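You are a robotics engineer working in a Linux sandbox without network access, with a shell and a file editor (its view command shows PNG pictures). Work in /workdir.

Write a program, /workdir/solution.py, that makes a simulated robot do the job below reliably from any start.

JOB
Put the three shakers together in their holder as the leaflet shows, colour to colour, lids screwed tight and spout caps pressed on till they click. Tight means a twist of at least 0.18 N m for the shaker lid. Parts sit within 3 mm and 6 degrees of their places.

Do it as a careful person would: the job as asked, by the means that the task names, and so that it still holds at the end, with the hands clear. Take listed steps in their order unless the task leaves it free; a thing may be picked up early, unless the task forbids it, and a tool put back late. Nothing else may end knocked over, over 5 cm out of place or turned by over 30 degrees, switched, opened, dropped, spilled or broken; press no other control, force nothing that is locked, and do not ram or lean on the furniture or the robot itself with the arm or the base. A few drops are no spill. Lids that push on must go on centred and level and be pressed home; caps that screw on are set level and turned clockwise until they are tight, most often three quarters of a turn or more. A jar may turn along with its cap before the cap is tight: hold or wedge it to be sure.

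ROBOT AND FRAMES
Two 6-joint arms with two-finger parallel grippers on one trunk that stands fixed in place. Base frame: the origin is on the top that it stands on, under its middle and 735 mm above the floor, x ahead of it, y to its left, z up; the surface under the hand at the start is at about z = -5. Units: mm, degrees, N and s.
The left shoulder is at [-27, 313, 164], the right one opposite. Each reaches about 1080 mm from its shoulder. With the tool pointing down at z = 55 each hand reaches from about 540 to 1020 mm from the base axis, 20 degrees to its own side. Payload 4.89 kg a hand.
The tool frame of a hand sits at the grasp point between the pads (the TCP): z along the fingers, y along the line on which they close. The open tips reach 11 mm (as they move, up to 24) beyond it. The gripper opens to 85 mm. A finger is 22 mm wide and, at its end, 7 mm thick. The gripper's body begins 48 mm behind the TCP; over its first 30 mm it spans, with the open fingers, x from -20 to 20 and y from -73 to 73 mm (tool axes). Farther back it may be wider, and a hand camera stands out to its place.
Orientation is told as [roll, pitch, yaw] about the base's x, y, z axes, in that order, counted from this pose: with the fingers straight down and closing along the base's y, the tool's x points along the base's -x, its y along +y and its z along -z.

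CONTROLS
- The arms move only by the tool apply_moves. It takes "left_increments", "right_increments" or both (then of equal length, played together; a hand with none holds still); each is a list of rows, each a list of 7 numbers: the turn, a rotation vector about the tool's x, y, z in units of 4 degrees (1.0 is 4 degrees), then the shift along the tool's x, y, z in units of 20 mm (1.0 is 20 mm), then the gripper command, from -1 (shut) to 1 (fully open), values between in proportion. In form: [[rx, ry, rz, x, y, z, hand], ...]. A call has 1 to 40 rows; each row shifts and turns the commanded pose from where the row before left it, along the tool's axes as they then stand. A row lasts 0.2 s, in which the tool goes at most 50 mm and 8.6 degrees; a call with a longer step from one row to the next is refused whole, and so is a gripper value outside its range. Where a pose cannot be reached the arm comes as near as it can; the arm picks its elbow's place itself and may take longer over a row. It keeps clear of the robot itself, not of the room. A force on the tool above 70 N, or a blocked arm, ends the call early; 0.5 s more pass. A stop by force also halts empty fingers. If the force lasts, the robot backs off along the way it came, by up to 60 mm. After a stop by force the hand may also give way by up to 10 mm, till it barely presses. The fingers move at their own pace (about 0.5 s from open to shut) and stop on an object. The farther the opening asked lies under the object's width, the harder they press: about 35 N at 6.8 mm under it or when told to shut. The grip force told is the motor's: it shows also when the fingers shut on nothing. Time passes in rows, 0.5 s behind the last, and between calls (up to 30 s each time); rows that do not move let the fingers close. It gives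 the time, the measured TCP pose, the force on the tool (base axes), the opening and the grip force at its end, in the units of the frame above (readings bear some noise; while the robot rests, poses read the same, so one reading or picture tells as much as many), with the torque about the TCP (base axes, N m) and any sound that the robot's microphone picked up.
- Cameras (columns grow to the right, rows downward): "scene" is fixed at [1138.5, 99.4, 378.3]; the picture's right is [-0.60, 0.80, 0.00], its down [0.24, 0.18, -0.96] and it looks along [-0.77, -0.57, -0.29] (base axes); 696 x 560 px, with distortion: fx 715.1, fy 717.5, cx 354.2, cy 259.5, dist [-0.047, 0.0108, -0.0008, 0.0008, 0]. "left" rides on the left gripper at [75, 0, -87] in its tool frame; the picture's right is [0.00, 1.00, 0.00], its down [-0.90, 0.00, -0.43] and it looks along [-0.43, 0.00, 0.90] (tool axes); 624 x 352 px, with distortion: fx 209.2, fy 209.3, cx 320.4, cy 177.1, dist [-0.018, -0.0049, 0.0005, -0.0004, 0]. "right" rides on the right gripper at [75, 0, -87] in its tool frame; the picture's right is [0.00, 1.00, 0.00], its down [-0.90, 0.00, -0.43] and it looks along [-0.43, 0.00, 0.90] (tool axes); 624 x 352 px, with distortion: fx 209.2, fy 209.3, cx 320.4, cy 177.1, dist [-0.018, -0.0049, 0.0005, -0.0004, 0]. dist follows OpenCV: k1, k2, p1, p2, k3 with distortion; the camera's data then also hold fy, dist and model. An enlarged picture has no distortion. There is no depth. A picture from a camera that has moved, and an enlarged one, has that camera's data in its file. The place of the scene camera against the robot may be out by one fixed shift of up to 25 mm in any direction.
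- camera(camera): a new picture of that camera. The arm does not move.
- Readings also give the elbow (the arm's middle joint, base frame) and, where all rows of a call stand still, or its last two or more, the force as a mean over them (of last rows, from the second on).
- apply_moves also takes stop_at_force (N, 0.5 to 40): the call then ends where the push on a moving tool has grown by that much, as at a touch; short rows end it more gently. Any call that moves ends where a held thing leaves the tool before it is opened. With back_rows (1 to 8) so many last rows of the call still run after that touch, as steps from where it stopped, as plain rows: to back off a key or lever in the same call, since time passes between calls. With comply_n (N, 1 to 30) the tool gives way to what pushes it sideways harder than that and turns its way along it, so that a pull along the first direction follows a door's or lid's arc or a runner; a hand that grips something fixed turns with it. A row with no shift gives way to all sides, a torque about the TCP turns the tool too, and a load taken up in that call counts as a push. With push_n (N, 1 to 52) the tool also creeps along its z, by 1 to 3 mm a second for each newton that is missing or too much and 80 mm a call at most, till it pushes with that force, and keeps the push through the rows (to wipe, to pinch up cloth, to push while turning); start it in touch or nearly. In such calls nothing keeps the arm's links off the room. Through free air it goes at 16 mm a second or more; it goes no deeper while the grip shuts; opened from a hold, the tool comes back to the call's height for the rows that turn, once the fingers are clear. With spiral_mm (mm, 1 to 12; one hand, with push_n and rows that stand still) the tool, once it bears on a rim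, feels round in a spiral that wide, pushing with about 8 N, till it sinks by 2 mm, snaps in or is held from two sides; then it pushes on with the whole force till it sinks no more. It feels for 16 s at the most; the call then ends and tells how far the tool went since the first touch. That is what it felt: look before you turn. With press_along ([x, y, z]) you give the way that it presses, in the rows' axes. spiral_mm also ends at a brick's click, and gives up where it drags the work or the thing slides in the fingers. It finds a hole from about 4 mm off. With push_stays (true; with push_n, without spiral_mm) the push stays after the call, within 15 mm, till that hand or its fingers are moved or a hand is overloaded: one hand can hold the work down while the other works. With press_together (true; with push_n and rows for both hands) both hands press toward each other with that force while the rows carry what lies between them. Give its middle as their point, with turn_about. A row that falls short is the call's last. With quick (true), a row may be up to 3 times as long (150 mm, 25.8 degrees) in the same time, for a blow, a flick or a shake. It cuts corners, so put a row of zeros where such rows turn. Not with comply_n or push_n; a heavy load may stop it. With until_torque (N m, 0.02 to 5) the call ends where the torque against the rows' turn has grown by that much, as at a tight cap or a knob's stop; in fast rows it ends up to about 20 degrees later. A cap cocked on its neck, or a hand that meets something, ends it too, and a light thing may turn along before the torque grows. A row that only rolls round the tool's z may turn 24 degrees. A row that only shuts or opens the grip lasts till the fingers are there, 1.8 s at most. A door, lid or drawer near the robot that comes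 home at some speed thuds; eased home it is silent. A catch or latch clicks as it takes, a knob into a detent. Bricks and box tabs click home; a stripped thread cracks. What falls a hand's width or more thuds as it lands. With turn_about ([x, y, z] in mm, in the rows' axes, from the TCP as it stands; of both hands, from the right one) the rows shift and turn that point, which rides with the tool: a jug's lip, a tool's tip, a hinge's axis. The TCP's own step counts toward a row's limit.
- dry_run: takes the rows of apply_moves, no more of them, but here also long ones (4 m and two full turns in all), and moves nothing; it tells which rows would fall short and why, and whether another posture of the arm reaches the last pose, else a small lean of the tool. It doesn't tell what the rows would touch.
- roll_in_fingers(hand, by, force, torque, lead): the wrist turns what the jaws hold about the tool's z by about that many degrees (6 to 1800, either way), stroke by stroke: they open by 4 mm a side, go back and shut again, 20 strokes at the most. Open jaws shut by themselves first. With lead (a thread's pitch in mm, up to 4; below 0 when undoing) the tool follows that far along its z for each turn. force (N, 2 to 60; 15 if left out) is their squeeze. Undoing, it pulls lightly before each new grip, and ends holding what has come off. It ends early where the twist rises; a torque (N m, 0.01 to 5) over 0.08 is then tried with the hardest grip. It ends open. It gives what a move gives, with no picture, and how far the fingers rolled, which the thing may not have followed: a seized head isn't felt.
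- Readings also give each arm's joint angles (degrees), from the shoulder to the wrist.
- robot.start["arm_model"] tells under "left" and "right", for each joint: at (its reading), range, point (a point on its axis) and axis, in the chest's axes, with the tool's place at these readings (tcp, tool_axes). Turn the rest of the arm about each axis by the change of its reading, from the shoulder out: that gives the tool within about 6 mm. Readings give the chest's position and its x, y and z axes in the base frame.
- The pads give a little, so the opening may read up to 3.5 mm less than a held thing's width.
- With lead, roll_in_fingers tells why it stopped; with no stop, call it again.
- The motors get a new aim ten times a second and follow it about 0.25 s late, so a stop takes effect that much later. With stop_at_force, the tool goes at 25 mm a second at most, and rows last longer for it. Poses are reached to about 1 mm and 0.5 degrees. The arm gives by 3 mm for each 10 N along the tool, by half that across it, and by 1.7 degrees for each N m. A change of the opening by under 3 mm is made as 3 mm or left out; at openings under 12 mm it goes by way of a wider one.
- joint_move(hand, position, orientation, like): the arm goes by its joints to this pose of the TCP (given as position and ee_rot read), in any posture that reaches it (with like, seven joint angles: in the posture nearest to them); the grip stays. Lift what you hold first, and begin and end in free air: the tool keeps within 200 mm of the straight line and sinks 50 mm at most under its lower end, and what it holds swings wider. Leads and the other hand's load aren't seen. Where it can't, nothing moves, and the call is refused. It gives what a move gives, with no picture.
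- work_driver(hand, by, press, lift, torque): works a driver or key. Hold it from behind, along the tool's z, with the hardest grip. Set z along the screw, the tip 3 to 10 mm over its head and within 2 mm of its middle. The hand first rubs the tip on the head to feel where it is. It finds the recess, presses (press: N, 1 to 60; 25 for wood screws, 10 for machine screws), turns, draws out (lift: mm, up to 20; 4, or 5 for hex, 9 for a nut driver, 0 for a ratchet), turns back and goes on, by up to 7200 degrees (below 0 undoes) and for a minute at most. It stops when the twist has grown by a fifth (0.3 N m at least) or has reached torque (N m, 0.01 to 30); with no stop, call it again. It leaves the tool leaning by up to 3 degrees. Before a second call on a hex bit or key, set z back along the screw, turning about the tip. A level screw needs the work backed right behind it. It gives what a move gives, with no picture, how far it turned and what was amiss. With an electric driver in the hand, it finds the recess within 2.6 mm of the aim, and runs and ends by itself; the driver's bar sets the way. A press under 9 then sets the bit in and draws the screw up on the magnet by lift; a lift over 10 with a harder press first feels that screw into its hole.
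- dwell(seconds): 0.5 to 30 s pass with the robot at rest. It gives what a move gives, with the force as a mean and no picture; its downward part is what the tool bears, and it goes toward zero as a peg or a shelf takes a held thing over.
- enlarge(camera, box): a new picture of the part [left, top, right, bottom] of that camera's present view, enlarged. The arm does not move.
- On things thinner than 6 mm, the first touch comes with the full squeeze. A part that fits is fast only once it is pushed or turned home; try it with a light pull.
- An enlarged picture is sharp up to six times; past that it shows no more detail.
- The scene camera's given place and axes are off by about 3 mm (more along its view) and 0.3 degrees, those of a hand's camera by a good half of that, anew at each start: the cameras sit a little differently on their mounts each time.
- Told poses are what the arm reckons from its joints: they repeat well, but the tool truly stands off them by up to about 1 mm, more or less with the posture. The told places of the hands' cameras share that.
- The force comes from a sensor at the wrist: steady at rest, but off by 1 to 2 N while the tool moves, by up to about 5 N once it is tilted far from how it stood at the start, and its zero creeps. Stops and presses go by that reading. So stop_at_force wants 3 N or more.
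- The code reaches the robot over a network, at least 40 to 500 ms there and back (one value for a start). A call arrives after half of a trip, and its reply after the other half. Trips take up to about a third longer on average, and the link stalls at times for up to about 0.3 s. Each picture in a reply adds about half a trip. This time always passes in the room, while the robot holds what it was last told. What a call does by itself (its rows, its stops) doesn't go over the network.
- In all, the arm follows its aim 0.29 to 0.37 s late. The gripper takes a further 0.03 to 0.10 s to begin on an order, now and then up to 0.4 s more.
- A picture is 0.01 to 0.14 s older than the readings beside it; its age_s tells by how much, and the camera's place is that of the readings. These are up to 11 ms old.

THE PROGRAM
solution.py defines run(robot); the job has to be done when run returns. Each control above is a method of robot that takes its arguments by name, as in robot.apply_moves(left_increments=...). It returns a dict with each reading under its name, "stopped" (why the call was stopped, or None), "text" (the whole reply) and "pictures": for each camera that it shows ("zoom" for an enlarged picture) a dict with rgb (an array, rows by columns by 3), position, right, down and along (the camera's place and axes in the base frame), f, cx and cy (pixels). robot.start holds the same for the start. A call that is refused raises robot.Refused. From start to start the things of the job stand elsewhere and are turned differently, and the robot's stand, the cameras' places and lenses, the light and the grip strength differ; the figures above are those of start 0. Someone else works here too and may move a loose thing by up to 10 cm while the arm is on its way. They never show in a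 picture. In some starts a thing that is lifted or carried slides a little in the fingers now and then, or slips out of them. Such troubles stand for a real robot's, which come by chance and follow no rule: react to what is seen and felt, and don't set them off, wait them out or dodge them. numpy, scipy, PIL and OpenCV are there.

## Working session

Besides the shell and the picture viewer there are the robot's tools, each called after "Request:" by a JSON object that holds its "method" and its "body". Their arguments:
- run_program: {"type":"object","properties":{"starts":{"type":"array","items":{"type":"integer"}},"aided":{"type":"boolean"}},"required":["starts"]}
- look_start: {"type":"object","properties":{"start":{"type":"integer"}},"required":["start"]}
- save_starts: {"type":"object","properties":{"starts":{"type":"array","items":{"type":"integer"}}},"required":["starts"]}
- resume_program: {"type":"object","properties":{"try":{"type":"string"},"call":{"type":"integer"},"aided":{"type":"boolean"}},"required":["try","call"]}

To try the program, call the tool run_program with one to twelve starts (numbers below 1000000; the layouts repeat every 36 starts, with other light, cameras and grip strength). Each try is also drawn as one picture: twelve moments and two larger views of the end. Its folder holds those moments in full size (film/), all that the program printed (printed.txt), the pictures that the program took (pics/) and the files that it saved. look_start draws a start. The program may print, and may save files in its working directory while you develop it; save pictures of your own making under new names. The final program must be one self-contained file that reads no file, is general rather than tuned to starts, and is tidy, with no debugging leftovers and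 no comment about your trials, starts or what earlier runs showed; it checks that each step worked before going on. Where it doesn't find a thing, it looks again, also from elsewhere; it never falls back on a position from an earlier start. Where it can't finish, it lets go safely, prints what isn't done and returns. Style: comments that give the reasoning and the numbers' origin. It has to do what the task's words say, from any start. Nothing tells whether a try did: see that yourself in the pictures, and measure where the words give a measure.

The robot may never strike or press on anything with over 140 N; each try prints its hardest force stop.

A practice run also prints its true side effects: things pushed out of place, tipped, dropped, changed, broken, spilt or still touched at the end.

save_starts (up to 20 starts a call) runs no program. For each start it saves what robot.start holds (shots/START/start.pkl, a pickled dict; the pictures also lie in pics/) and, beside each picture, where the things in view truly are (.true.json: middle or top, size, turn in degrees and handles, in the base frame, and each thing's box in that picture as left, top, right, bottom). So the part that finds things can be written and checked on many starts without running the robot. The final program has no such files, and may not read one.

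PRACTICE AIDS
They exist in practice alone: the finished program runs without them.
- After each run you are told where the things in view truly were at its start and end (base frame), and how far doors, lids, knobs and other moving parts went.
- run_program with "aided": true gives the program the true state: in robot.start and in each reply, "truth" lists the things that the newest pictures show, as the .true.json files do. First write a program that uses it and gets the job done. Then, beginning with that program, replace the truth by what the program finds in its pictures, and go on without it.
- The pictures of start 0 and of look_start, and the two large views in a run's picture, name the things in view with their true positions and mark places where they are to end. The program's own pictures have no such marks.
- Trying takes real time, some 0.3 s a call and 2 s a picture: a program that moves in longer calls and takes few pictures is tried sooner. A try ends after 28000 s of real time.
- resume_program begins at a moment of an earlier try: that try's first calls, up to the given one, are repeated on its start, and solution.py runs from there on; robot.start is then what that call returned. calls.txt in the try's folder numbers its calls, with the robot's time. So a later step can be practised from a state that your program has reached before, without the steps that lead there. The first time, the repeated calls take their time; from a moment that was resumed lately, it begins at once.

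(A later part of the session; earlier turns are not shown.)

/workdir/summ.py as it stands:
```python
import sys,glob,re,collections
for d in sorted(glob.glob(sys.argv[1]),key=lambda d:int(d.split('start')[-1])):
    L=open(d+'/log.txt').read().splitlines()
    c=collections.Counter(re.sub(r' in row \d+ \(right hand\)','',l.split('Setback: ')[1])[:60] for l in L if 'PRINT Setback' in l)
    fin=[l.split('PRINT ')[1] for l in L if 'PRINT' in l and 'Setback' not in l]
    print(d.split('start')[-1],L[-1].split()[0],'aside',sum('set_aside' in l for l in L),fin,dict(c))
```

Request:
{"method": "run_program", "body": {"starts": [99,81,87,89,92,105,106,107,78,85,104,80]}}

```text
start 99: the program ran to its end; ended at 1005 s after 612 calls; force stops 0; side effects: none; picture: runs/024_start99/film.png
truly, at the start (base frame, mm): shaker bottle middle [368.0, -431.0, 55.0], turned -109.0 degrees; mixing cage middle [375.0, -532.0, 12.0], turned 167.0 degrees; shaker bottle middle [888.0, -589.0, 55.0], turned -172.0 degrees; mixing cage middle [807.0, -518.0, 12.0], turned -141.0 degrees; shaker bottle middle [552.0, -264.0, 55.0], turned -40.0 degrees; mixing cage middle [484.0, -621.0, 12.0], turned 91.0 degrees; shaker lid middle [812.0, -320.0, 13.0], turned 142.0 degrees; spout cap middle [703.0, -431.0, 5.0], turned 152.0 degrees; shaker lid middle [484.0, -443.0, 13.0], turned -85.0 degrees; spout cap middle [606.0, -414.0, 5.0], turned -44.0 degrees; shaker lid middle [806.0, -406.0, 13.0], turned 166.0 degrees; spout cap middle [627.0, -613.0, 5.0], turned -116.0 degrees; leaflet middle [651.0, -776.0, 128.0], turned -179.0 degrees
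truly, at the end (base frame, mm): shaker bottle middle [704.0, -549.0, 61.0], turned -91.0 degrees; shaker bottle middle [615.0, -550.0, 61.0], turned 178.0 degrees; mixing cage middle [527.0, -550.0, 120.0], turned -148.0 degrees; shaker bottle middle [527.0, -550.0, 61.0], turned -2.0 degrees; mixing cage middle [703.0, -549.0, 120.0], turned 91.0 degrees; shaker lid middle [704.0, -549.0, 126.0], turned -13.0 degrees; spout cap middle [704.0, -549.0, 138.0], turned 152.0 degrees; shaker lid middle [615.0, -550.0, 125.0], turned 90.0 degrees; spout cap middle [615.0, -550.0, 138.0], turned -44.0 degrees; shaker lid middle [527.0, -550.0, 126.0], turned -49.0 degrees; spout cap middle [527.0, -550.0, 138.0], turned -115.0 degrees; leaflet middle [651.0, -776.0, 128.0], turned -179.0 degrees
All three shakers are put together.

start 81: the program ran to its end; ended at 852 s after 538 calls; force stops 0; side effects: none; picture: runs/024_start81/film.png
truly, at the start (base frame, mm): shaker bottle middle [478.0, -378.0, 55.0], turned -168.0 degrees; mixing cage middle [363.0, -405.0, 12.0], turned 94.0 degrees; shaker bottle middle [720.0, -558.0, 55.0], turned 164.0 degrees; mixing cage middle [572.0, -405.0, 12.0], turned -155.0 degrees; shaker bottle middle [255.0, -505.0, 55.0], turned -88.0 degrees; mixing cage middle [293.0, -380.0, 12.0], turned 136.0 degrees; shaker lid middle [834.0, -444.0, 13.0], turned 72.0 degrees; spout cap middle [324.0, -575.0, 5.0], turned -7.0 degrees; shaker lid middle [394.0, -549.0, 13.0], turned -137.0 degrees; spout cap middle [667.0, -427.0, 5.0], turned 133.0 degrees; shaker lid middle [848.0, -338.0, 13.0], turned -90.0 degrees; spout cap middle [541.0, -232.0, 5.0], turned 36.0 degrees; leaflet middle [561.0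, -735.0, 128.0], turned -174.0 degrees
truly, at the end (base frame, mm): shaker bottle middle [653.0, -500.0, 61.0], turned 88.0 degrees; mixing cage middle [565.0, -500.0, 120.0], turned 93.0 degrees; shaker bottle middle [565.0, -500.0, 61.0], turned 179.0 degrees; mixing cage middle [653.0, -500.0, 120.0], turned -158.0 degrees; shaker bottle middle [477.0, -500.0, 61.0], turned -92.0 degrees; mixing cage middle [478.0, -500.0, 120.0], turned 130.0 degrees; shaker lid middle [653.0, -500.0, 125.0], turned -113.0 degrees; spout cap middle [653.0, -500.0, 138.0], turned -8.0 degrees; shaker lid middle [565.0, -500.0, 126.0], turned 40.0 degrees; spout cap middle [565.0, -500.0, 138.0], turned 135.0 degrees; shaker lid middle [477.0, -500.0, 125.0], turned 51.0 degrees; spout cap middle [477.0, -500.0, 138.0], turned 36.0 degrees; leaflet middle [561.0, -735.0, 128.0], turned -174.0 degrees
All three shakers are put together.

start 87: the program ran to its end; ended at 1234 s after 751 calls; force stops 0; side effects: none; picture: runs/024_start87/film.png
truly, at the start (base frame, mm): shaker bottle middle [389.0, -343.0, 55.0], turned 136.0 degrees; mixing cage middle [750.0, -641.0, 12.0], turned 19.0 degrees; shaker bottle middle [871.0, -600.0, 55.0], turned 133.0 degrees; mixing cage middle [783.0, -443.0, 12.0], turned -138.0 degrees; shaker bottle middle [337.0, -524.0, 55.0], turned 162.0 degrees; mixing cage middle [501.0, -473.0, 12.0], turned 155.0 degrees; shaker lid middle [791.0, -263.0, 13.0], turned 4.0 degrees; spout cap middle [649.0, -602.0, 5.0], turned -117.0 degrees; shaker lid middle [543.0, -354.0, 13.0], turned 149.0 degrees; spout cap middle [664.0, -429.0, 5.0], turned -87.0 degrees; shaker lid middle [715.0, -365.0, 13.0],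 turned 10.0 degrees; spout cap middle [460.0, -618.0, 5.0], turned 17.0 degrees; leaflet middle [620.0, -800.0, 128.0], turned -176.0 degrees
truly, at the end (base frame, mm): shaker bottle middle [703.0, -550.0, 61.0], turned 178.0 degrees; mixing cage middle [616.0, -549.0, 120.0], turned 18.0 degrees; shaker bottle middle [615.0, -550.0, 61.0], turned 88.0 degrees; mixing cage middle [527.0, -550.0, 120.0], turned -138.0 degrees; shaker bottle middle [527.0, -550.0, 61.0], turned 178.0 degrees; mixing cage middle [704.0, -550.0, 120.0], turned 156.0 degrees; shaker lid middle [703.0, -550.0, 126.0], turned -180.0 degrees; spout cap middle [703.0, -550.0, 138.0], turned -118.0 degrees; shaker lid middle [615.0, -550.0, 125.0], turned -37.0 degrees; spout cap middle [615.0, -550.0, 138.0], turned -100.0 degrees; shaker lid middle [527.0, -550.0, 126.0], turned 155.0 degrees; spout cap middle [527.0, -550.0, 138.0], turned -96.0 degrees; leaflet middle [620.0, -800.0, 128.0], turned -176.0 degrees; whisk middle [953.0, -575.0, 59.0], turned -180.0 degrees
All three shakers are put together.

start 89: the program ran to its end; ended at 923 s after 610 calls; force stops 0; side effects: none; picture: runs/024_start89/film.png
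truly, at the start (base frame, mm): shaker bottle middle [451.0, -416.0, 55.0], turned -2.0 degrees; mixing cage middle [340.0, -332.0, 12.0], turned 93.0 degrees; shaker bottle middle [762.0, -302.0, 55.0], turned -66.0 degrees; mixing cage middle [596.0, -408.0, 12.0], turned 100.0 degrees; shaker bottle middle [314.0, -505.0, 55.0], turned 21.0 degrees; mixing cage middle [504.0, -230.0, 12.0], turned -65.0 degrees; shaker lid middle [659.0, -303.0, 13.0], turned 26.0 degrees; spout cap middle [859.0, -448.0, 5.0], turned -126.0 degrees; shaker lid middle [577.0, -268.0, 13.0], turned 93.0 degrees; spout cap middle [775.0, -389.0, 5.0], turned -136.0 degrees; shaker lid middle [698.0, -410.0, 13.0], turned -60.0 degrees; spout cap middle [869.0, -258.0, 5.0], turned -156.0 degrees; leaflet middle [590.0, -702.0, 128.0], turned -179.0 degrees
truly, at the end (base frame, mm): shaker bottle middle [703.0, -500.0, 61.0], turned -2.0 degrees; mixing cage middle [528.0, -499.0, 120.0], turned 91.0 degrees; shaker bottle middle [616.0, -500.0, 61.0], turned -91.0 degrees; mixing cage middle [704.0, -499.0, 120.0], turned 96.0 degrees; shaker bottle middle [527.0, -500.0, 61.0], turned -2.0 degrees; mixing cage middle [615.0, -499.0, 120.0], turned -67.0 degrees; shaker lid middle [703.0, -500.0, 126.0], turned -143.0 degrees; spout cap middle [703.0, -500.0, 138.0], turned -126.0 degrees; shaker lid middle [616.0, -500.0, 125.0], turned -94.0 degrees; spout cap middle [616.0, -500.0, 138.0], turned -135.0 degrees; shaker lid middle [527.0, -500.0, 126.0], turned 87.0 degrees; spout cap middle [527.0, -500.0, 138.0], turned -157.0 degrees; leaflet middle [590.0, -702.0, 128.0], turned -179.0 degrees; whisk middle [953.0, -525.0, 59.0], turned -180.0 degrees
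All three shakers are put together.

start 92: the program ran to its end; ended at 823 s after 560 calls; force stops 0; side effects: none; picture: runs/024_start92/film.png
truly, at the start (base frame, mm): shaker bottle middle [338.0, -601.0, 55.0], turned 72.0 degrees; mixing cage middle [462.0, -610.0, 12.0], turned 14.0 degrees; shaker bottle middle [781.0, -563.0, 55.0], turned 134.0 degrees; mixing cage middle [452.0, -384.0, 12.0], turned -3.0 degrees; shaker bottle middle [449.0, -260.0, 55.0], turned -54.0 degrees; mixing cage middle [415.0, -451.0, 12.0], turned -95.0 degrees; shaker lid middle [826.0, -404.0, 13.0], turned 102.0 degrees; spout cap middle [597.0, -312.0, 5.0], turned 173.0 degrees; shaker lid middle [493.0, -466.0, 13.0], turned -23.0 degrees; spout cap middle [790.0, -489.0, 5.0], turned -73.0 degrees; shaker lid middle [710.0, -473.0, 13.0], turned -28.0 degrees; spout cap middle [602.0, -482.0, 5.0], turned 138.0 degrees; leaflet middle [601.0, -763.0, 128.0], turned 180.0 degrees
truly, at the end (base frame, mm): shaker bottle middle [653.0, -550.0, 61.0], turned 88.0 degrees; mixing cage middle [478.0, -549.0, 120.0], turned 42.0 degrees; shaker bottle middle [565.0, -550.0, 61.0], turned 178.0 degrees; mixing cage middle [565.0, -549.0, 120.0], turned -7.0 degrees; shaker bottle middle [478.0, -550.0, 61.0], turned -91.0 degrees; mixing cage middle [654.0, -550.0, 120.0], turned -99.0 degrees; shaker lid middle [653.0, -550.0, 126.0], turned -95.0 degrees; spout cap middle [653.0, -550.0, 138.0], turned 174.0 degrees; shaker lid middle [565.0, -550.0, 126.0], turned 153.0 degrees; spout cap middle [565.0, -550.0, 138.0], turned -73.0 degrees; shaker lid middle [478.0, -550.0, 125.0], turned 116.0 degrees; spout cap middle [478.0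, -550.0, 138.0], turned 138.0 degrees; leaflet middle [601.0, -763.0, 128.0], turned 180.0 degrees; whisk middle [903.0, -575.0, 59.0], turned -180.0 degrees
All three shakers are put together.

start 105: the program ran to its end; ended at 884 s after 547 calls; force stops 0; side effects: none; picture: runs/024_start105/film.png
truly, at the start (base frame, mm): shaker bottle middle [387.0, -554.0, 55.0], turned -179.0 degrees; mixing cage middle [769.0, -594.0, 12.0], turned 124.0 degrees; shaker bottle middle [786.0, -515.0, 55.0], turned 13.0 degrees; mixing cage middle [868.0, -307.0, 12.0], turned -60.0 degrees; shaker bottle middle [300.0, -568.0, 55.0], turned 92.0 degrees; mixing cage middle [474.0, -375.0, 12.0], turned -38.0 degrees; shaker lid middle [777.0, -278.0, 13.0], turned 143.0 degrees; spout cap middle [705.0, -338.0, 5.0], turned -110.0 degrees; shaker lid middle [369.0, -461.0, 13.0], turned -160.0 degrees; spout cap middle [582.0, -480.0, 5.0], turned -11.0 degrees; shaker lid middle [563.0, -406.0, 13.0], turned -29.0 degrees; spout cap middle [350.0, -656.0, 5.0], turned -126.0 degrees; leaflet middle [618.0, -768.0, 128.0], turned 175.0 degrees
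truly, at the end (base frame, mm): shaker bottle middle [654.0, -550.0, 61.0], turned 179.0 degrees; mixing cage middle [566.0, -550.0, 120.0], turned 121.0 degrees; shaker bottle middle [566.0, -550.0, 61.0], turned -1.0 degrees; mixing cage middle [477.0, -550.0, 120.0], turned -62.0 degrees; shaker bottle middle [477.0, -550.0, 61.0], turned 88.0 degrees; mixing cage middle [654.0, -550.0, 120.0], turned -41.0 degrees; shaker lid middle [654.0, -550.0, 125.0], turned -57.0 degrees; spout cap middle [654.0, -550.0, 138.0], turned -109.0 degrees; shaker lid middle [566.0, -550.0, 126.0], turned -14.0 degrees; spout cap middle [566.0, -550.0, 138.0], turned -12.0 degrees; shaker lid middle [477.0, -550.0, 125.0], turned 174.0 degrees; spout cap middle [477.0, -550.0, 138.0], turned -126.0 degrees; leaflet middle [618.0, -768.0, 128.0], turned 175.0 degrees; whisk middle [903.0, -575.0, 59.0], turned -180.0 degrees; post sleeve middle [903.0, -525.0, 60.0], turned -180.0 degrees
All three shakers are put together.

start 106: the program ran to its end; ended at 775 s after 501 calls; force stops 0; side effects: none; picture: runs/024_start106/film.png
truly, at the start (base frame, mm): shaker bottle middle [335.0, -502.0, 55.0], turned -177.0 degrees; mixing cage middle [606.0, -333.0, 12.0], turned -39.0 degrees; shaker bottle middle [775.0, -441.0, 55.0], turned 0.0 degrees; mixing cage middle [774.0, -567.0, 12.0], turned -177.0 degrees; shaker bottle middle [496.0, -253.0, 55.0], turned -87.0 degrees; mixing cage middle [273.0, -231.0, 12.0], turned 166.0 degrees; shaker lid middle [760.0, -302.0, 13.0], turned -57.0 degrees; spout cap middle [321.0, -580.0, 5.0], turned 62.0 degrees; shaker lid middle [409.0, -349.0, 13.0], turned -120.0 degrees; spout cap middle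 [508.0, -365.0, 5.0], turned -25.0 degrees; shaker lid middle [703.0, -525.0, 13.0], turned 171.0 degrees; spout cap middle [280.0, -399.0, 5.0], turned -45.0 degrees; leaflet middle [513.0, -733.0, 128.0], turned -177.0 degrees
truly, at the end (base frame, mm): shaker bottle middle [603.0, -500.0, 61.0], turned 178.0 degrees; mixing cage middle [604.0, -500.0, 120.0], turned -45.0 degrees; shaker bottle middle [515.0, -500.0, 61.0], turned -2.0 degrees; shaker bottle middle [427.0, -500.0, 61.0], turned -92.0 degrees; mixing cage middle [427.0, -501.0, 120.0], turned 163.0 degrees; shaker lid middle [603.0, -500.0, 125.0], turned 101.0 degrees; spout cap middle [603.0, -500.0, 138.0], turned 62.0 degrees; shaker lid middle [515.0, -500.0, 125.0], turned 51.0 degrees; spout cap middle [515.0, -500.0, 138.0], turned -25.0 degrees; shaker lid middle [427.0, -500.0, 126.0], turned -12.0 degrees; spout cap middle [427.0, -500.0, 138.0], turned -45.0 degrees; leaflet middle [513.0, -733.0, 128.0], turned -177.0 degrees
All three shakers are put together.

start 107: the program ran to its end; ended at 1216 s after 737 calls; force stops 0; side effects: none; picture: runs/024_start107/film.png
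truly, at the start (base frame, mm): shaker bottle middle [366.0, -525.0, 55.0], turned 175.0 degrees; mixing cage middle [535.0, -289.0, 12.0], turned -166.0 degrees; shaker bottle middle [768.0, -556.0, 55.0], turned -101.0 degrees; mixing cage middle [673.0, -305.0, 12.0], turned -132.0 degrees; shaker bottle middle [433.0, -335.0, 55.0], turned -93.0 degrees; mixing cage middle [543.0, -559.0, 12.0], turned -26.0 degrees; shaker lid middle [898.0, -371.0, 13.0], turned -94.0 degrees; spout cap middle [325.0, -322.0, 5.0], turned 115.0 degrees; shaker lid middle [660.0, -391.0, 13.0], turned -165.0 degrees; spout cap middle [824.0, -311.0, 5.0], turned -138.0 degrees; shaker lid middle [845.0, -484.0, 13.0], turned -175.0 degrees; spout cap middle [565.0, -387.0, 5.0], turned -33.0 degrees; leaflet middle [656.0, -718.0, 128.0], turned -176.0 degrees
truly, at the end (base frame, mm): shaker bottle middle [703.0, -500.0, 61.0], turned 178.0 degrees; mixing cage middle [704.0, -500.0, 120.0], turned -170.0 degrees; shaker bottle middle [615.0, -500.0, 61.0], turned -92.0 degrees; mixing cage middle [615.0, -500.0, 120.0], turned -130.0 degrees; shaker bottle middle [527.0, -500.0, 61.0], turned -90.0 degrees; mixing cage middle [527.0, -499.0, 120.0], turned 3.0 degrees; shaker lid middle [703.0, -500.0, 126.0], turned 112.0 degrees; spout cap middle [703.0, -500.0, 138.0], turned 115.0 degrees; shaker lid middle [615.0, -500.0, 126.0], turned 11.0 degrees; spout cap middle [615.0, -500.0, 138.0], turned -138.0 degrees; shaker lid middle [527.0, -500.0, 126.0], turned 38.0 degrees; spout cap middle [527.0, -500.0, 138.0], turned -79.0 degrees; leaflet middle [656.0, -718.0, 128.0], turned -176.0 degrees
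All three shakers are put together.

start 78: the program ran to its end; ended at 1467 s after 991 calls; force stops 0; side effects: none; picture: runs/024_start78/film.png
truly, at the start (base frame, mm): shaker bottle middle [646.0, -389.0, 55.0], turned 14.0 degrees; mixing cage middle [722.0, -318.0, 12.0], turned -12.0 degrees; shaker bottle middle [843.0, -478.0, 55.0], turned 140.0 degrees; mixing cage middle [721.0, -235.0, 12.0], turned -40.0 degrees; shaker bottle middle [346.0, -541.0, 55.0], turned -4.0 degrees; mixing cage middle [325.0, -335.0, 12.0], turned -24.0 degrees; shaker lid middle [951.0, -365.0, 13.0], turned -90.0 degrees; spout cap middle [556.0, -429.0, 5.0], turned 10.0 degrees; shaker lid middle [561.0, -338.0, 13.0], turned 24.0 degrees; spout cap middle [566.0, -261.0, 5.0], turned 101.0 degrees; shaker lid middle [727.0, -403.0, 13.0], turned -92.0 degrees; spout cap middle [840.0, -404.0, 5.0], turned 163.0 degrees; leaflet middle [608.0, -751.0, 128.0], turned 162.0 degrees
truly, at the end (base frame, mm): shaker bottle middle [703.0, -500.0, 61.0], turned -2.0 degrees; mixing cage middle [616.0, -500.0, 120.0], turned -18.0 degrees; shaker bottle middle [615.0, -500.0, 61.0], turned 178.0 degrees; shaker bottle middle [527.0, -500.0, 61.0], turned -2.0 degrees; mixing cage middle [703.0, -499.0, 120.0], turned -27.0 degrees; shaker lid middle [703.0, -500.0, 126.0], turned 87.0 degrees; spout cap middle [703.0, -500.0, 138.0], turned 11.0 degrees; shaker lid middle [615.0, -500.0, 125.0], turned -164.0 degrees; spout cap middle [615.0, -500.0, 138.0], turned 100.0 degrees; shaker lid middle [527.0, -500.0, 126.0], turned 95.0 degrees; spout cap middle [527.0, -500.0, 138.0], turned 163.0 degrees; leaflet middle [608.0, -751.0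, 128.0], turned 162.0 degrees; whisk middle [953.0, -525.0, 59.0], turned -180.0 degrees; post sleeve middle [953.0, -475.0, 60.0], turned -180.0 degrees
All three shakers are put together.

start 85: the program ran to its end; ended at 867 s after 509 calls; force stops 0; side effects: none; picture: runs/024_start85/film.png
truly, at the start (base frame, mm): shaker bottle middle [414.0, -477.0, 55.0], turned 156.0 degrees; mixing cage middle [686.0, -309.0, 12.0], turned 46.0 degrees; shaker bottle middle [897.0, -630.0, 55.0], turned 9.0 degrees; mixing cage middle [762.0, -275.0, 12.0], turned -23.0 degrees; shaker bottle middle [322.0, -496.0, 55.0], turned 10.0 degrees; mixing cage middle [481.0, -243.0, 12.0], turned -158.0 degrees; shaker lid middle [704.0, -411.0, 13.0], turned 6.0 degrees; spout cap middle [608.0, -260.0, 5.0], turned -103.0 degrees; shaker lid middle [360.0, -384.0, 13.0], turned -64.0 degrees; spout cap middle [828.0, -248.0, 5.0], turned -157.0 degrees; shaker lid middle [823.0, -410.0, 13.0], turned -139.0 degrees; spout cap middle [492.0, -337.0, 5.0], turned -126.0 degrees; leaflet middle [557.0, -724.0, 128.0], turned -167.0 degrees
truly, at the end (base frame, mm): shaker bottle middle [703.0, -500.0, 61.0], turned 178.0 degrees; shaker bottle middle [615.0, -500.0, 61.0], turned 88.0 degrees; shaker bottle middle [527.0, -500.0, 61.0], turned -2.0 degrees; mixing cage middle [527.0, -500.0, 120.0], turned -168.0 degrees; shaker lid middle [703.0, -500.0, 126.0], turned 152.0 degrees; spout cap middle [703.0, -500.0, 138.0], turned -104.0 degrees; shaker lid middle [615.0, -500.0, 125.0], turned 107.0 degrees; spout cap middle [615.0, -500.0, 138.0], turned -160.0 degrees; shaker lid middle [527.0, -500.0, 126.0], turned 66.0 degrees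; spout cap middle [527.0, -500.0, 138.0], turned -125.0 degrees; leaflet middle [557.0, -724.0, 128.0], turned -167.0 degrees; whisk middle [953.0, -525.0, 59.0], turned -180.0 degrees; post sleeve middle [953.0, -475.0, 60.0], turned -180.0 degrees
All three shakers are put together.

start 104: the program ran to its end; ended at 975 s after 554 calls; force stops 0; side effects: none; picture: runs/024_start104/film.png
truly, at the start (base frame, mm): shaker bottle middle [412.0, -395.0, 55.0], turned 70.0 degrees; mixing cage middle [422.0, -271.0, 12.0], turned -162.0 degrees; shaker bottle middle [665.0, -451.0, 55.0], turned -67.0 degrees; mixing cage middle [733.0, -585.0, 12.0], turned -176.0 degrees; shaker bottle middle [304.0, -538.0, 55.0], turned 179.0 degrees; mixing cage middle [236.0, -480.0, 12.0], turned 100.0 degrees; shaker lid middle [673.0, -344.0, 13.0], turned 14.0 degrees; spout cap middle [484.0, -434.0, 5.0], turned 179.0 degrees; shaker lid middle [282.0, -399.0, 13.0], turned 75.0 degrees; spout cap middle [707.0, -230.0, 5.0], turned -143.0 degrees; shaker lid middle [553.0, -390.0, 13.0], turned -22.0 degrees; spout cap middle [562.0, -265.0, 5.0], turned -21.0 degrees; leaflet middle [464.0, -705.0, 128.0], turned -178.0 degrees; whisk middle [803.0, -525.0, 59.0], turned -180.0 degrees; post sleeve middle [803.0, -475.0, 60.0], turned -180.0 degrees; post sleeve middle [803.0, -425.0, 60.0], turned -180.0 degrees
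truly, at the end (base frame, mm): shaker bottle middle [553.0, -500.0, 61.0], turned 88.0 degrees; mixing cage middle [377.0, -501.0, 120.0], turned -163.0 degrees; shaker bottle middle [465.0, -500.0, 61.0], turned -2.0 degrees; shaker bottle middle [378.0, -500.0, 61.0], turned 179.0 degrees; mixing cage middle [554.0, -499.0, 120.0], turned 96.0 degrees; shaker lid middle [553.0, -500.0, 126.0], turned 174.0 degrees; spout cap middle [553.0, -500.0, 138.0], turned 178.0 degrees; shaker lid middle [465.0, -500.0, 126.0], turned -109.0 degrees; spout cap middle [465.0, -500.0, 138.0], turned -143.0 degrees; shaker lid middle [378.0, -500.0, 125.0], turned 120.0 degrees; spout cap middle [378.0, -500.0, 138.0], turned -21.0 degrees; leaflet middle [464.0, -705.0, 128.0], turned -178.0 degrees
All three shakers are put together.

start 80: the program ran to its end; ended at 1071 s after 559 calls; force stops 0; side effects: none; picture: runs/024_start80/film.png
truly, at the start (base frame, mm): shaker bottle middle [367.0, -197.0, 55.0], turned -156.0 degrees; mixing cage middle [556.0, -293.0, 12.0], turned -23.0 degrees; shaker bottle middle [620.0, -553.0, 55.0], turned 148.0 degrees; mixing cage middle [471.0, -419.0, 12.0], turned 179.0 degrees; shaker bottle middle [348.0, -370.0, 55.0], turned 85.0 degrees; mixing cage middle [273.0, -559.0, 12.0], turned 64.0 degrees; shaker lid middle [647.0, -373.0, 13.0], turned 151.0 degrees; spout cap middle [745.0, -397.0, 5.0], turned -157.0 degrees; shaker lid middle [256.0, -445.0, 13.0], turned -143.0 degrees; spout cap middle [735.0, -512.0, 5.0], turned -29.0 degrees; shaker lid middle [755.0, -693.0, 13.0], turned -83.0 degrees; spout cap middle [498.0, -596.0, 5.0], turned -46.0 degrees; leaflet middle [483.0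, -748.0, 128.0], turned -178.0 degrees; whisk middle [803.0, -525.0, 59.0], turned -180.0 degrees; post sleeve middle [803.0, -475.0, 60.0], turned -180.0 degrees; post sleeve middle [803.0, -425.0, 60.0], turned -180.0 degrees
truly, at the end (base frame, mm): shaker bottle middle [553.0, -500.0, 61.0], turned -92.0 degrees; mixing cage middle [377.0, -500.0, 120.0], turned -27.0 degrees; shaker bottle middle [465.0, -500.0, 61.0], turned 178.0 degrees; mixing cage middle [465.0, -499.0, 120.0], turned -171.0 degrees; shaker bottle middle [377.0, -500.0, 61.0], turned 88.0 degrees; mixing cage middle [553.0, -500.0, 120.0], turned 60.0 degrees; shaker lid middle [553.0, -500.0, 126.0], turned -49.0 degrees; spout cap middle [553.0, -500.0, 138.0], turned -156.0 degrees; shaker lid middle [465.0, -500.0, 125.0], turned 29.0 degrees; spout cap middle [465.0, -500.0, 138.0], turned -28.0 degrees; shaker lid middle [377.0, -500.0, 126.0], turned 62.0 degrees; spout cap middle [377.0, -500.0, 138.0], turned -45.0 degrees; leaflet middle [483.0, -748.0, 128.0], turned -178.0 degrees
All three shakers are put together.
```

```bash
cd /workdir && ls && wc -l src/*.py && python3 summ.py 'runs/024*' | cut -c1-220 | head -120
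```

```text
alltruth.py
anys.py
build.sh
caps.pkl
dev_hooks.py
devcam.py
devlib.py
devview.py
drop.py
ed.py
exp.py
fitlib.py
lim.npy
pics
probe.py
runs
sheet.py
shots
solution.py
src
src_v2
src_v3
start0
summ.py
t.py
t10.py
t11.py
t12.py
t13.py
t2.py
t3.py
t4.py
t5.py
t6.py
t7.py
t8.py
t9.py
tile.py
truth.json
view
wl.py
  397 src/10_head.py
  485 src/20_see.py
  212 src/30_world.py
  146 src/40_arm.py
  714 src/50_job.py
 1954 total
78 1467.3 aside 8 ['All three shakers are put together.'] {'a move was stopped: the held thing left the tool': 1, 'the fingers closed to 55.2 mm on the green bottle': 1, 'the fingers closed to 58.0 mm on the green bottle
80 1070.5 aside 1 ['All three shakers are put together.'] {'the white cage is not where it was': 1}
81 852.1 aside 1 ['All three shakers are put together.'] {}
85 866.8 aside 0 ['All three shakers are put together.'] {}
87 1233.8 aside 4 ['All three shakers are put together.'] {'a move was stopped: the held thing left the tool': 2}
89 922.8 aside 0 ['All three shakers are put together.'] {'the red lid is not where it was': 1}
92 823.4 aside 2 ['All three shakers are put together.'] {}
99 1004.9 aside 1 ['All three shakers are put together.'] {'a move was stopped: the held thing left the tool': 1}
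104 975.3 aside 2 ['All three shakers are put together.'] {}
105 883.4 aside 1 ['All three shakers are put together.'] {}
106 774.7 aside 0 ['All three shakers are put together.'] {}
107 1216.2 aside 3 ['All three shakers are put together.'] {'the blue cap is not where it was': 1, 'a move was stopped: the held thing left the tool': 1}
```

```bash
cd /workdir && cat src/10_head.py
```

```text
"""Puts three drink shakers together in their holder, in the leaflet's order:
bottles into the pockets of their colour, mixing cages into the necks, lids screwed tight,
spout caps pressed on.

The right arm does the work and its camera does all the looking. Units are mm, degrees, N and
N m, in the base frame unless a name or comment says otherwise.
"""
from collections import Counter
from copy import copy
from dataclasses import dataclass, field, replace
from functools import cached_property
from itertools import product

import cv2
import numpy as np
from scipy import ndimage
from scipy.optimize import least_squares
from scipy.spatial import ConvexHull, cKDTree
from scipy.spatial.transform import Rotation

X, Y, Z = np.eye(3)
TABLE = -5.0                        # height of the work surface, as given
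COLOURS = ("red", "green", "blue")


# ------------------------------------------------------------------------------------ geometry

def turn(axis, degrees):
    """Rotation matrix about a unit axis."""
    return Rotation.from_rotvec(np.asarray(axis, float) * degrees, degrees=True).as_matrix()


def heading(degrees):
    """Level unit vector."""
    return np.array([np.cos(np.radians(degrees)), np.sin(np.radians(degrees)), 0.0])


def bearing(vector):
    return float(np.degrees(np.arctan2(vector[1], vector[0])))


def wrap(degrees, period=360.0):
    return (degrees + period / 2) % period - period / 2


def length(vectors):
    return np.linalg.norm(vectors, axis=-1)


def ramp(value, low, high):
    return np.clip((value - low) / (high - low), 0.0, 1.0)


def grid(*axes):
    """All combinations of the given values, one to a row."""
    return np.stack(np.meshgrid(*axes, indexing="ij"), -1).reshape(-1, len(axes)).astype(float)


def ring(radius, z, corner=None):
    """Points round a circle, or round a square with rounded corners of that half width."""
    angles = np.radians(np.arange(48) * 7.5 + 3.75)
    way = np.stack([np.cos(angles), np.sin(angles)], 1)
    corner = radius if corner is None else corner
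    return np.column_stack([way * corner + np.sign(way) * (radius - corner), np.full(48, z)])


@dataclass
class Box:
    """A box with rounded upright edges (a cylinder where they meet), used as an obstacle."""
    middle: np.ndarray
    axes: np.ndarray
    half: tuple
    corner: float = 0.0

    def distance(self, points):
        """Distance from the surface, below zero inside."""
        out = np.abs((points - self.middle) @ self.axes) - self.half
        side = out[..., :2] + self.corner
        side = length(np.maximum(side, 0)) + np.minimum(side.max(-1), 0) - self.corner
        both = np.stack([side, out[..., 2]], -1)
        return length(np.maximum(both, 0)) + np.minimum(both.max(-1), 0)

    def corners(self):
        return self.middle + (grid((-1, 1), (-1, 1), (-1, 1)) * self.half) @ self.axes.T


# ----------------------------------------------------------------------------------- the things

@dataclass(frozen=True, eq=False)
class Kind:
    """The shape of a part, about its axis, with z = 0 at its foot (measured in close-ups)."""
    name: str
    radius: float
    corner: float       # radius of its upright edges; equal to radius for round parts
    height: float
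    pieces: tuple       # convex pieces, each a cloud of points; together they give the outline
    creases: tuple      # (radius, z) of circles that show as edges; from below if z is 0
    blob: tuple         # from afar: radius surely inside, radius surely outside, lowest z, top z
    width: float = 0.0  # what the jaws close on when it stands upright
    tips: float = 0.0   # height over its foot to which the finger tips then go
    waists: tuple = ()  # heights over its foot at which it is taken when it has fallen over
    rests: tuple = ()   # the tilts at which it can lie on something level

    @property
    def slide(self):
        """How far it can slide down and still have 20 mm of itself between the pads."""
        return max(self.height - self.tips - 20, 0)

    def topples(self, tilt):
        """Whether, let go at this tilt, it is near tipping over the edge that it stands on."""
        tipping = np.degrees(np.arctan2(self.radius, self.height / 2))
        return min(abs(tilt - rest) for rest in self.rests) > 0.75 * tipping


def stack(*rings):
    return np.vstack([ring(*r) for r in rings])


BOTTLE = Kind("bottle", 26, 9.5, 120,
              (stack((22, 0, 6.5), (25, 1.5, 8.5), (26, 5, 9.5), (26, 95.5, 9.5), (25, 99.5, 10.5),
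                     (21.8, 104)), stack((21.8, 100), (21.8, 120))),
              ((18.5, 120), (21.8, 120)), (19, 38, 8, 98),
              width=52, tips=68, waists=(68, 85, 45, 25), rests=(0, 90, 180))
CAGE = Kind("cage", 21.2, 21.2, 34,
            (stack((21.2, 18), (21.2, 20)), stack((15.5, 0), (17.5, 18)),
             stack((4.7, 20), (4.7, 32), (3.2, 34))),
            ((21.2, 20),), (16, 27, 17, 20),
            width=9, tips=21.8, waists=(18,), rests=(0, 72.4, 143))
LID = Kind("lid", 27, 27, 35,
           (stack((26.5, 0), (26.5, 17.8), (24.5, 19.8)), stack((10, 20), (10, 34.3), (9, 35.3))),
           ((6.35, 35.3), (22.5, 0)), (22, 33, 0, 19),
           width=54, tips=3.5, waists=(9,), rests=(0, 90, 135, 180))
CAP = Kind("cap", 14, 14, 19, (stack((13.8, 0), (13.8, 17.5), (12.55, 19)),),
           ((12.55, 19), (10.3, 0)), (9, 20, 0, 18),
           width=28, tips=3.5, waists=(9.5,), rests=(0, 90, 180))
DOT = Kind("dot", 8, 8, 0, (stack((8, 0)),), (), (4.5, 12, 0, 0))
KINDS = (BOTTLE, CAGE, LID, CAP)    # in the leaflet's order


@dataclass(eq=False)
class Part:
    """A part and where it is believed to be: the middle of its foot, and its axes."""
    kind: Kind
    colour: str
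    foot: np.ndarray
    axes: np.ndarray = field(default_factory=lambda: np.eye(3))
    home: bool = False      # in its place, and screwed tight or clicked on if that is needed

    def __str__(self):
        return f"{self.colour} {self.kind.name}"

    def points(self, own):
        return self.foot + own @ self.axes.T

    @property
    def middle(self):
        return self.points(Z * self.kind.height / 2)

    @property
    def tilt(self):
        return float(np.degrees(np.arccos(np.clip(self.axes[2, 2], -1, 1))))

    @property
    def upright(self):
        return self.tilt < 1

    @property
    def width(self):
        """What the jaws close on."""
        return self.kind.width if self.upright else 2 * self.kind.radius

    @property
    def box(self):
        kind = self.kind
        return Box(self.middle, self.axes, (kind.radius, kind.radius, kind.height / 2),
                   kind.corner)

    @property
    def balls(self):
        """Small balls (x, y, z, radius) over its surface."""
        kind = self.kind
        skin = stack(*[(kind.radius, z, kind.corner)
                       for z in np.linspace(0, kind.height, 2 + kind.height // 25)])[::3]
        return np.column_stack([self.points(skin), np.full(len(skin), 2.0)])

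    @property
    def clouds(self):
        return [self.points(piece) for piece in self.kind.pieces]

    @property
    def bottom(self):
        return np.vstack(self.clouds)[:, 2].min()

    @property
    def top(self):
        return np.vstack(self.clouds)[:, 2].max()

    def moved(self, shift):
        return replace(self, foot=self.foot + shift)


@dataclass
class Holder:
    """The block with three pockets in a row, each with a colour dot before it (measured)."""
    dot: np.ndarray     # the middle dot
    yaw: float          # direction of the row; the pockets lie to the right of it
    order: tuple        # the dots' colours along the row

    TOP = TABLE + 36.0
    FLOOR = TABLE + 6.0
    PITCH = 88.0
    DOT_TO_POCKET = 39.4

    @property
    def front(self):
        return heading(self.yaw + 90)

    def dot_of(self, colour):
        return self.dot + heading(self.yaw) * self.PITCH * (self.order.index(colour) - 1)

    def pocket_of(self, colour):
        return self.dot_of(colour) - self.front * self.DOT_TO_POCKET + Z * (self.FLOOR - self.TOP)

    @property
    def boxes(self):
        """The 260 x 90 block, and the low tabs that bolt it down."""
        axes = turn(Z, self.yaw)
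        return [Box(self.dot + axes @ [0, -32.7, -18], axes, (130, 45, 18)),
                Box(self.dot + axes @ [0, -47, -32], axes, (150, 11, 4))]


@dataclass
class Leaflet:
    """An A3 board that leans back from its lower edge, on a stand 193 deep (measured)."""
    edge: np.ndarray    # middle of the lower edge
    yaw: float          # direction of that edge; the board leans to the right of it

    LEAN = 26.8

    @property
    def board(self):
        axes = turn(Z, self.yaw) @ turn(X, self.LEAN)
        return Box(self.edge + axes @ [0, -1.5, 148.5], axes, (210, 1.5, 148.5))

    @property
    def boxes(self):
        axes = turn(Z, self.yaw)
        return [self.board, Box(self.edge + axes @ [0, -97, 2], axes, (210, 96, 2))]


# ------------------------------------------------------------------------------------- the hand

DOWN = np.diag([-1.0, 1.0, -1.0])   # the tool's axes at roll = pitch = yaw = 0
OPEN = 85.0
CAMERA = (75, 0, -87)               # in the tool's frame


@dataclass
class Pose:
    """A pose of the tool.

    yaw is not wrapped, as the wrist's range spans nearly a full turn. lean turns the tool about
    the jaws' line; above zero it lifts the camera's side. roll tips the jaws' line.
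    """
    at: np.ndarray
    yaw: float
    lean: float = 0.0
    roll: float = 0.0

    @cached_property
    def axes(self):
        angles = [self.yaw, self.roll, self.lean]
        return Rotation.from_euler("ZXY", angles, degrees=True).as_matrix() @ DOWN

    @property
    def angles(self):
        return np.array([self.yaw, self.lean, self.roll])

    def points(self, own):
        return self.at + np.asarray(own, float) @ self.axes.T

    def own(self, points):
        return (points - self.at) @ self.axes

    def hold(self, part):
        """The part in the tool's frame."""
        return replace(part, foot=self.own(part.foot), axes=self.axes.T @ part.axes)

    def carry(self, held):
        """A part of the tool's frame in the base frame."""
        return replace(held, foot=self.points(held.foot), axes=self.axes @ held.axes)

    def moved(self, shift):
        return replace(self, at=self.at + shift)

    def at_height(self, z):
        return self.moved(Z * (z - self.at[2]))

    def toward(self, other, share):
        return Pose(self.at + (other.at - self.at) * share,
                    *(self.angles + (other.angles - self.angles) * share))

    def resembles(self, other):
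        """Whether the fingers stand about the same, whichever of them is which."""
        _, jaws, along = np.diag(self.axes.T @ other.axes)
        return length(self.at - other.at) < 10 and min(abs(jaws), along) > np.cos(np.radians(12))

    def steps_to(self, other, mm, degrees=8.0):
        """Evenly spaced poses on the straight way to the other, which is the last."""
        count = int(max(length(other.at - self.at) / mm,
                        length(other.angles - self.angles) / degrees)) + 1
        return [self.toward(other, (k + 1) / count) for k in range(count)]


def tip_reach(gap):
    """How far the tips stand beyond the TCP: they swing on 57 mm links, from 24 shut to 11 open."""
    return float(np.sqrt(57.15 ** 2 - (gap / 2 - 6.3) ** 2) - 33.0)


def hand_outline(gap):
    """Convex clouds (tool frame) that cover what the hand's camera sees of the hand."""
    tip, face = tip_reach(gap), gap / 2
    clouds = [grid((-22, 22), (-30, 30), (-54, -66))]
    for side in (-1, 1):
        pad = grid((-10, 11), (face, face + 11), (tip - 0.5, tip - 39))
        knuckle = grid((-10, 17), (face + 6, face + 31), (tip - 39, tip - 50))
        links = np.vstack([knuckle, grid((-10, 19), (9, 70), (-72,))])
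        clouds += [pad * [1, side, 1], links * [1, side, 1]]
    return clouds


def hand_balls(gap):
    """Balls (x, y, z, radius; tool frame) that cover the hand, as measured in side views."""
    tip, face, shut = tip_reach(gap), gap / 2, OPEN - gap
    finger = [(x, face + r - 1, tip - back, r) for x in (-6, 6)
              for back, r in ((5, 5), (13, 7), (23, 7.5), (33, 7.5))]
    for x in (-7, 7):
        finger += list(np.linspace((x, face + 18, tip - 49, 13),
                                   (x, 61 - shut / 10, shut / 5 - 78, 13), 4))
        finger += list(np.linspace((x, face + 8, tip - 47, 13), (x, 18, -72, 13), 3))
    body = [(0, 0, z, 39) for z in (-87, -115, -145, -175, -205)]
    side_box = [(-37, 0, -77, 22), (-37, 0, -93, 22)]
    camera = [(78, 0, -92, 23), (50, 0, -105, 12)]
    return np.vstack([finger, np.array(finger) * [1, -1, 1, 1], body, side_box, camera])


# The right arm, from robot.start["arm_model"]: the shoulder on its upright axis; upper arm and
# forearm; how far the wrist stands aside of that axis; the wrist's link; wrist to TCP.
SHOULDER = np.array([60.0, -420.0, 164.0])
UPPER_ARM, FOREARM, ASIDE, WRIST_LINK, WRIST_TO_TCP = 425.0, 392.0, 134.0, 100.0, 242.0
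WRIST_RANGE = 168.0                 # the last joint ends at 175 both ways


@dataclass
class Posture:
    balls: np.ndarray       # (x, y, z, radius) over the forearm and the wrist
    pan: float              # the first joint's angle
    wrist: float            # the last joint's angle


def posture(pose):
    """How the arm stands at this pose; None out of reach."""
    across, _, tool = pose.axes.T
    centre = pose.at - WRIST_TO_TCP * tool
    radius = length((centre - SHOULDER)[:2])
    if radius < ASIDE + 10:
        return None
    pan = bearing(centre - SHOULDER) - np.degrees(np.arcsin(ASIDE / radius))
    side = heading(pan + 90)
    link = np.cross(tool, side) / length(np.cross(tool, side))
    bend = centre - WRIST_LINK * link
    span = bend - ASIDE * side - SHOULDER
    # Folded further than 160 the arm meets itself; stretched it is 817 long
    if not 160 < length(span) < 803:
        return None
    along = (UPPER_ARM ** 2 - FOREARM ** 2 + length(span) ** 2) / (2 * length(span))
    way = span / length(span)
    elbow = SHOULDER + way * along + np.cross(way, side) * np.sqrt(UPPER_ARM ** 2 - along ** 2)
    tubes = [(elbow, SHOULDER + span, 44, 9), (SHOULDER + span - 20 * side, bend, 44, 4),
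             (bend - 20 * link, centre, 42, 4), (centre - 20 * tool, centre + 40 * tool, 42, 2)]
    balls = [np.linspace([*a, r], [*b, r], count) for a, b, r, count in tubes]
    wrist = np.degrees(np.arctan2(np.cross(link, across) @ -tool, -link @ across))
    return Posture(np.vstack(balls), pan, pan - pose.yaw + wrap(wrist - pan + pose.yaw))


def within_reach(pose):
    """The pose, raised or lowered as little as needed to be reached; None if that fails."""
    for shift in sorted(range(-260, 261, 10), key=abs):
        if posture(pose.moved(Z * shift)) is not None:
            return pose.moved(Z * shift)
    return None


def allowed(pose, least_pan):
    """Whether the pose is within the wrist's range and the room left to the shoulder."""
    arm = posture(pose)
    return arm is not None and abs(arm.wrist) < WRIST_RANGE and arm.pan >= least_pan
```

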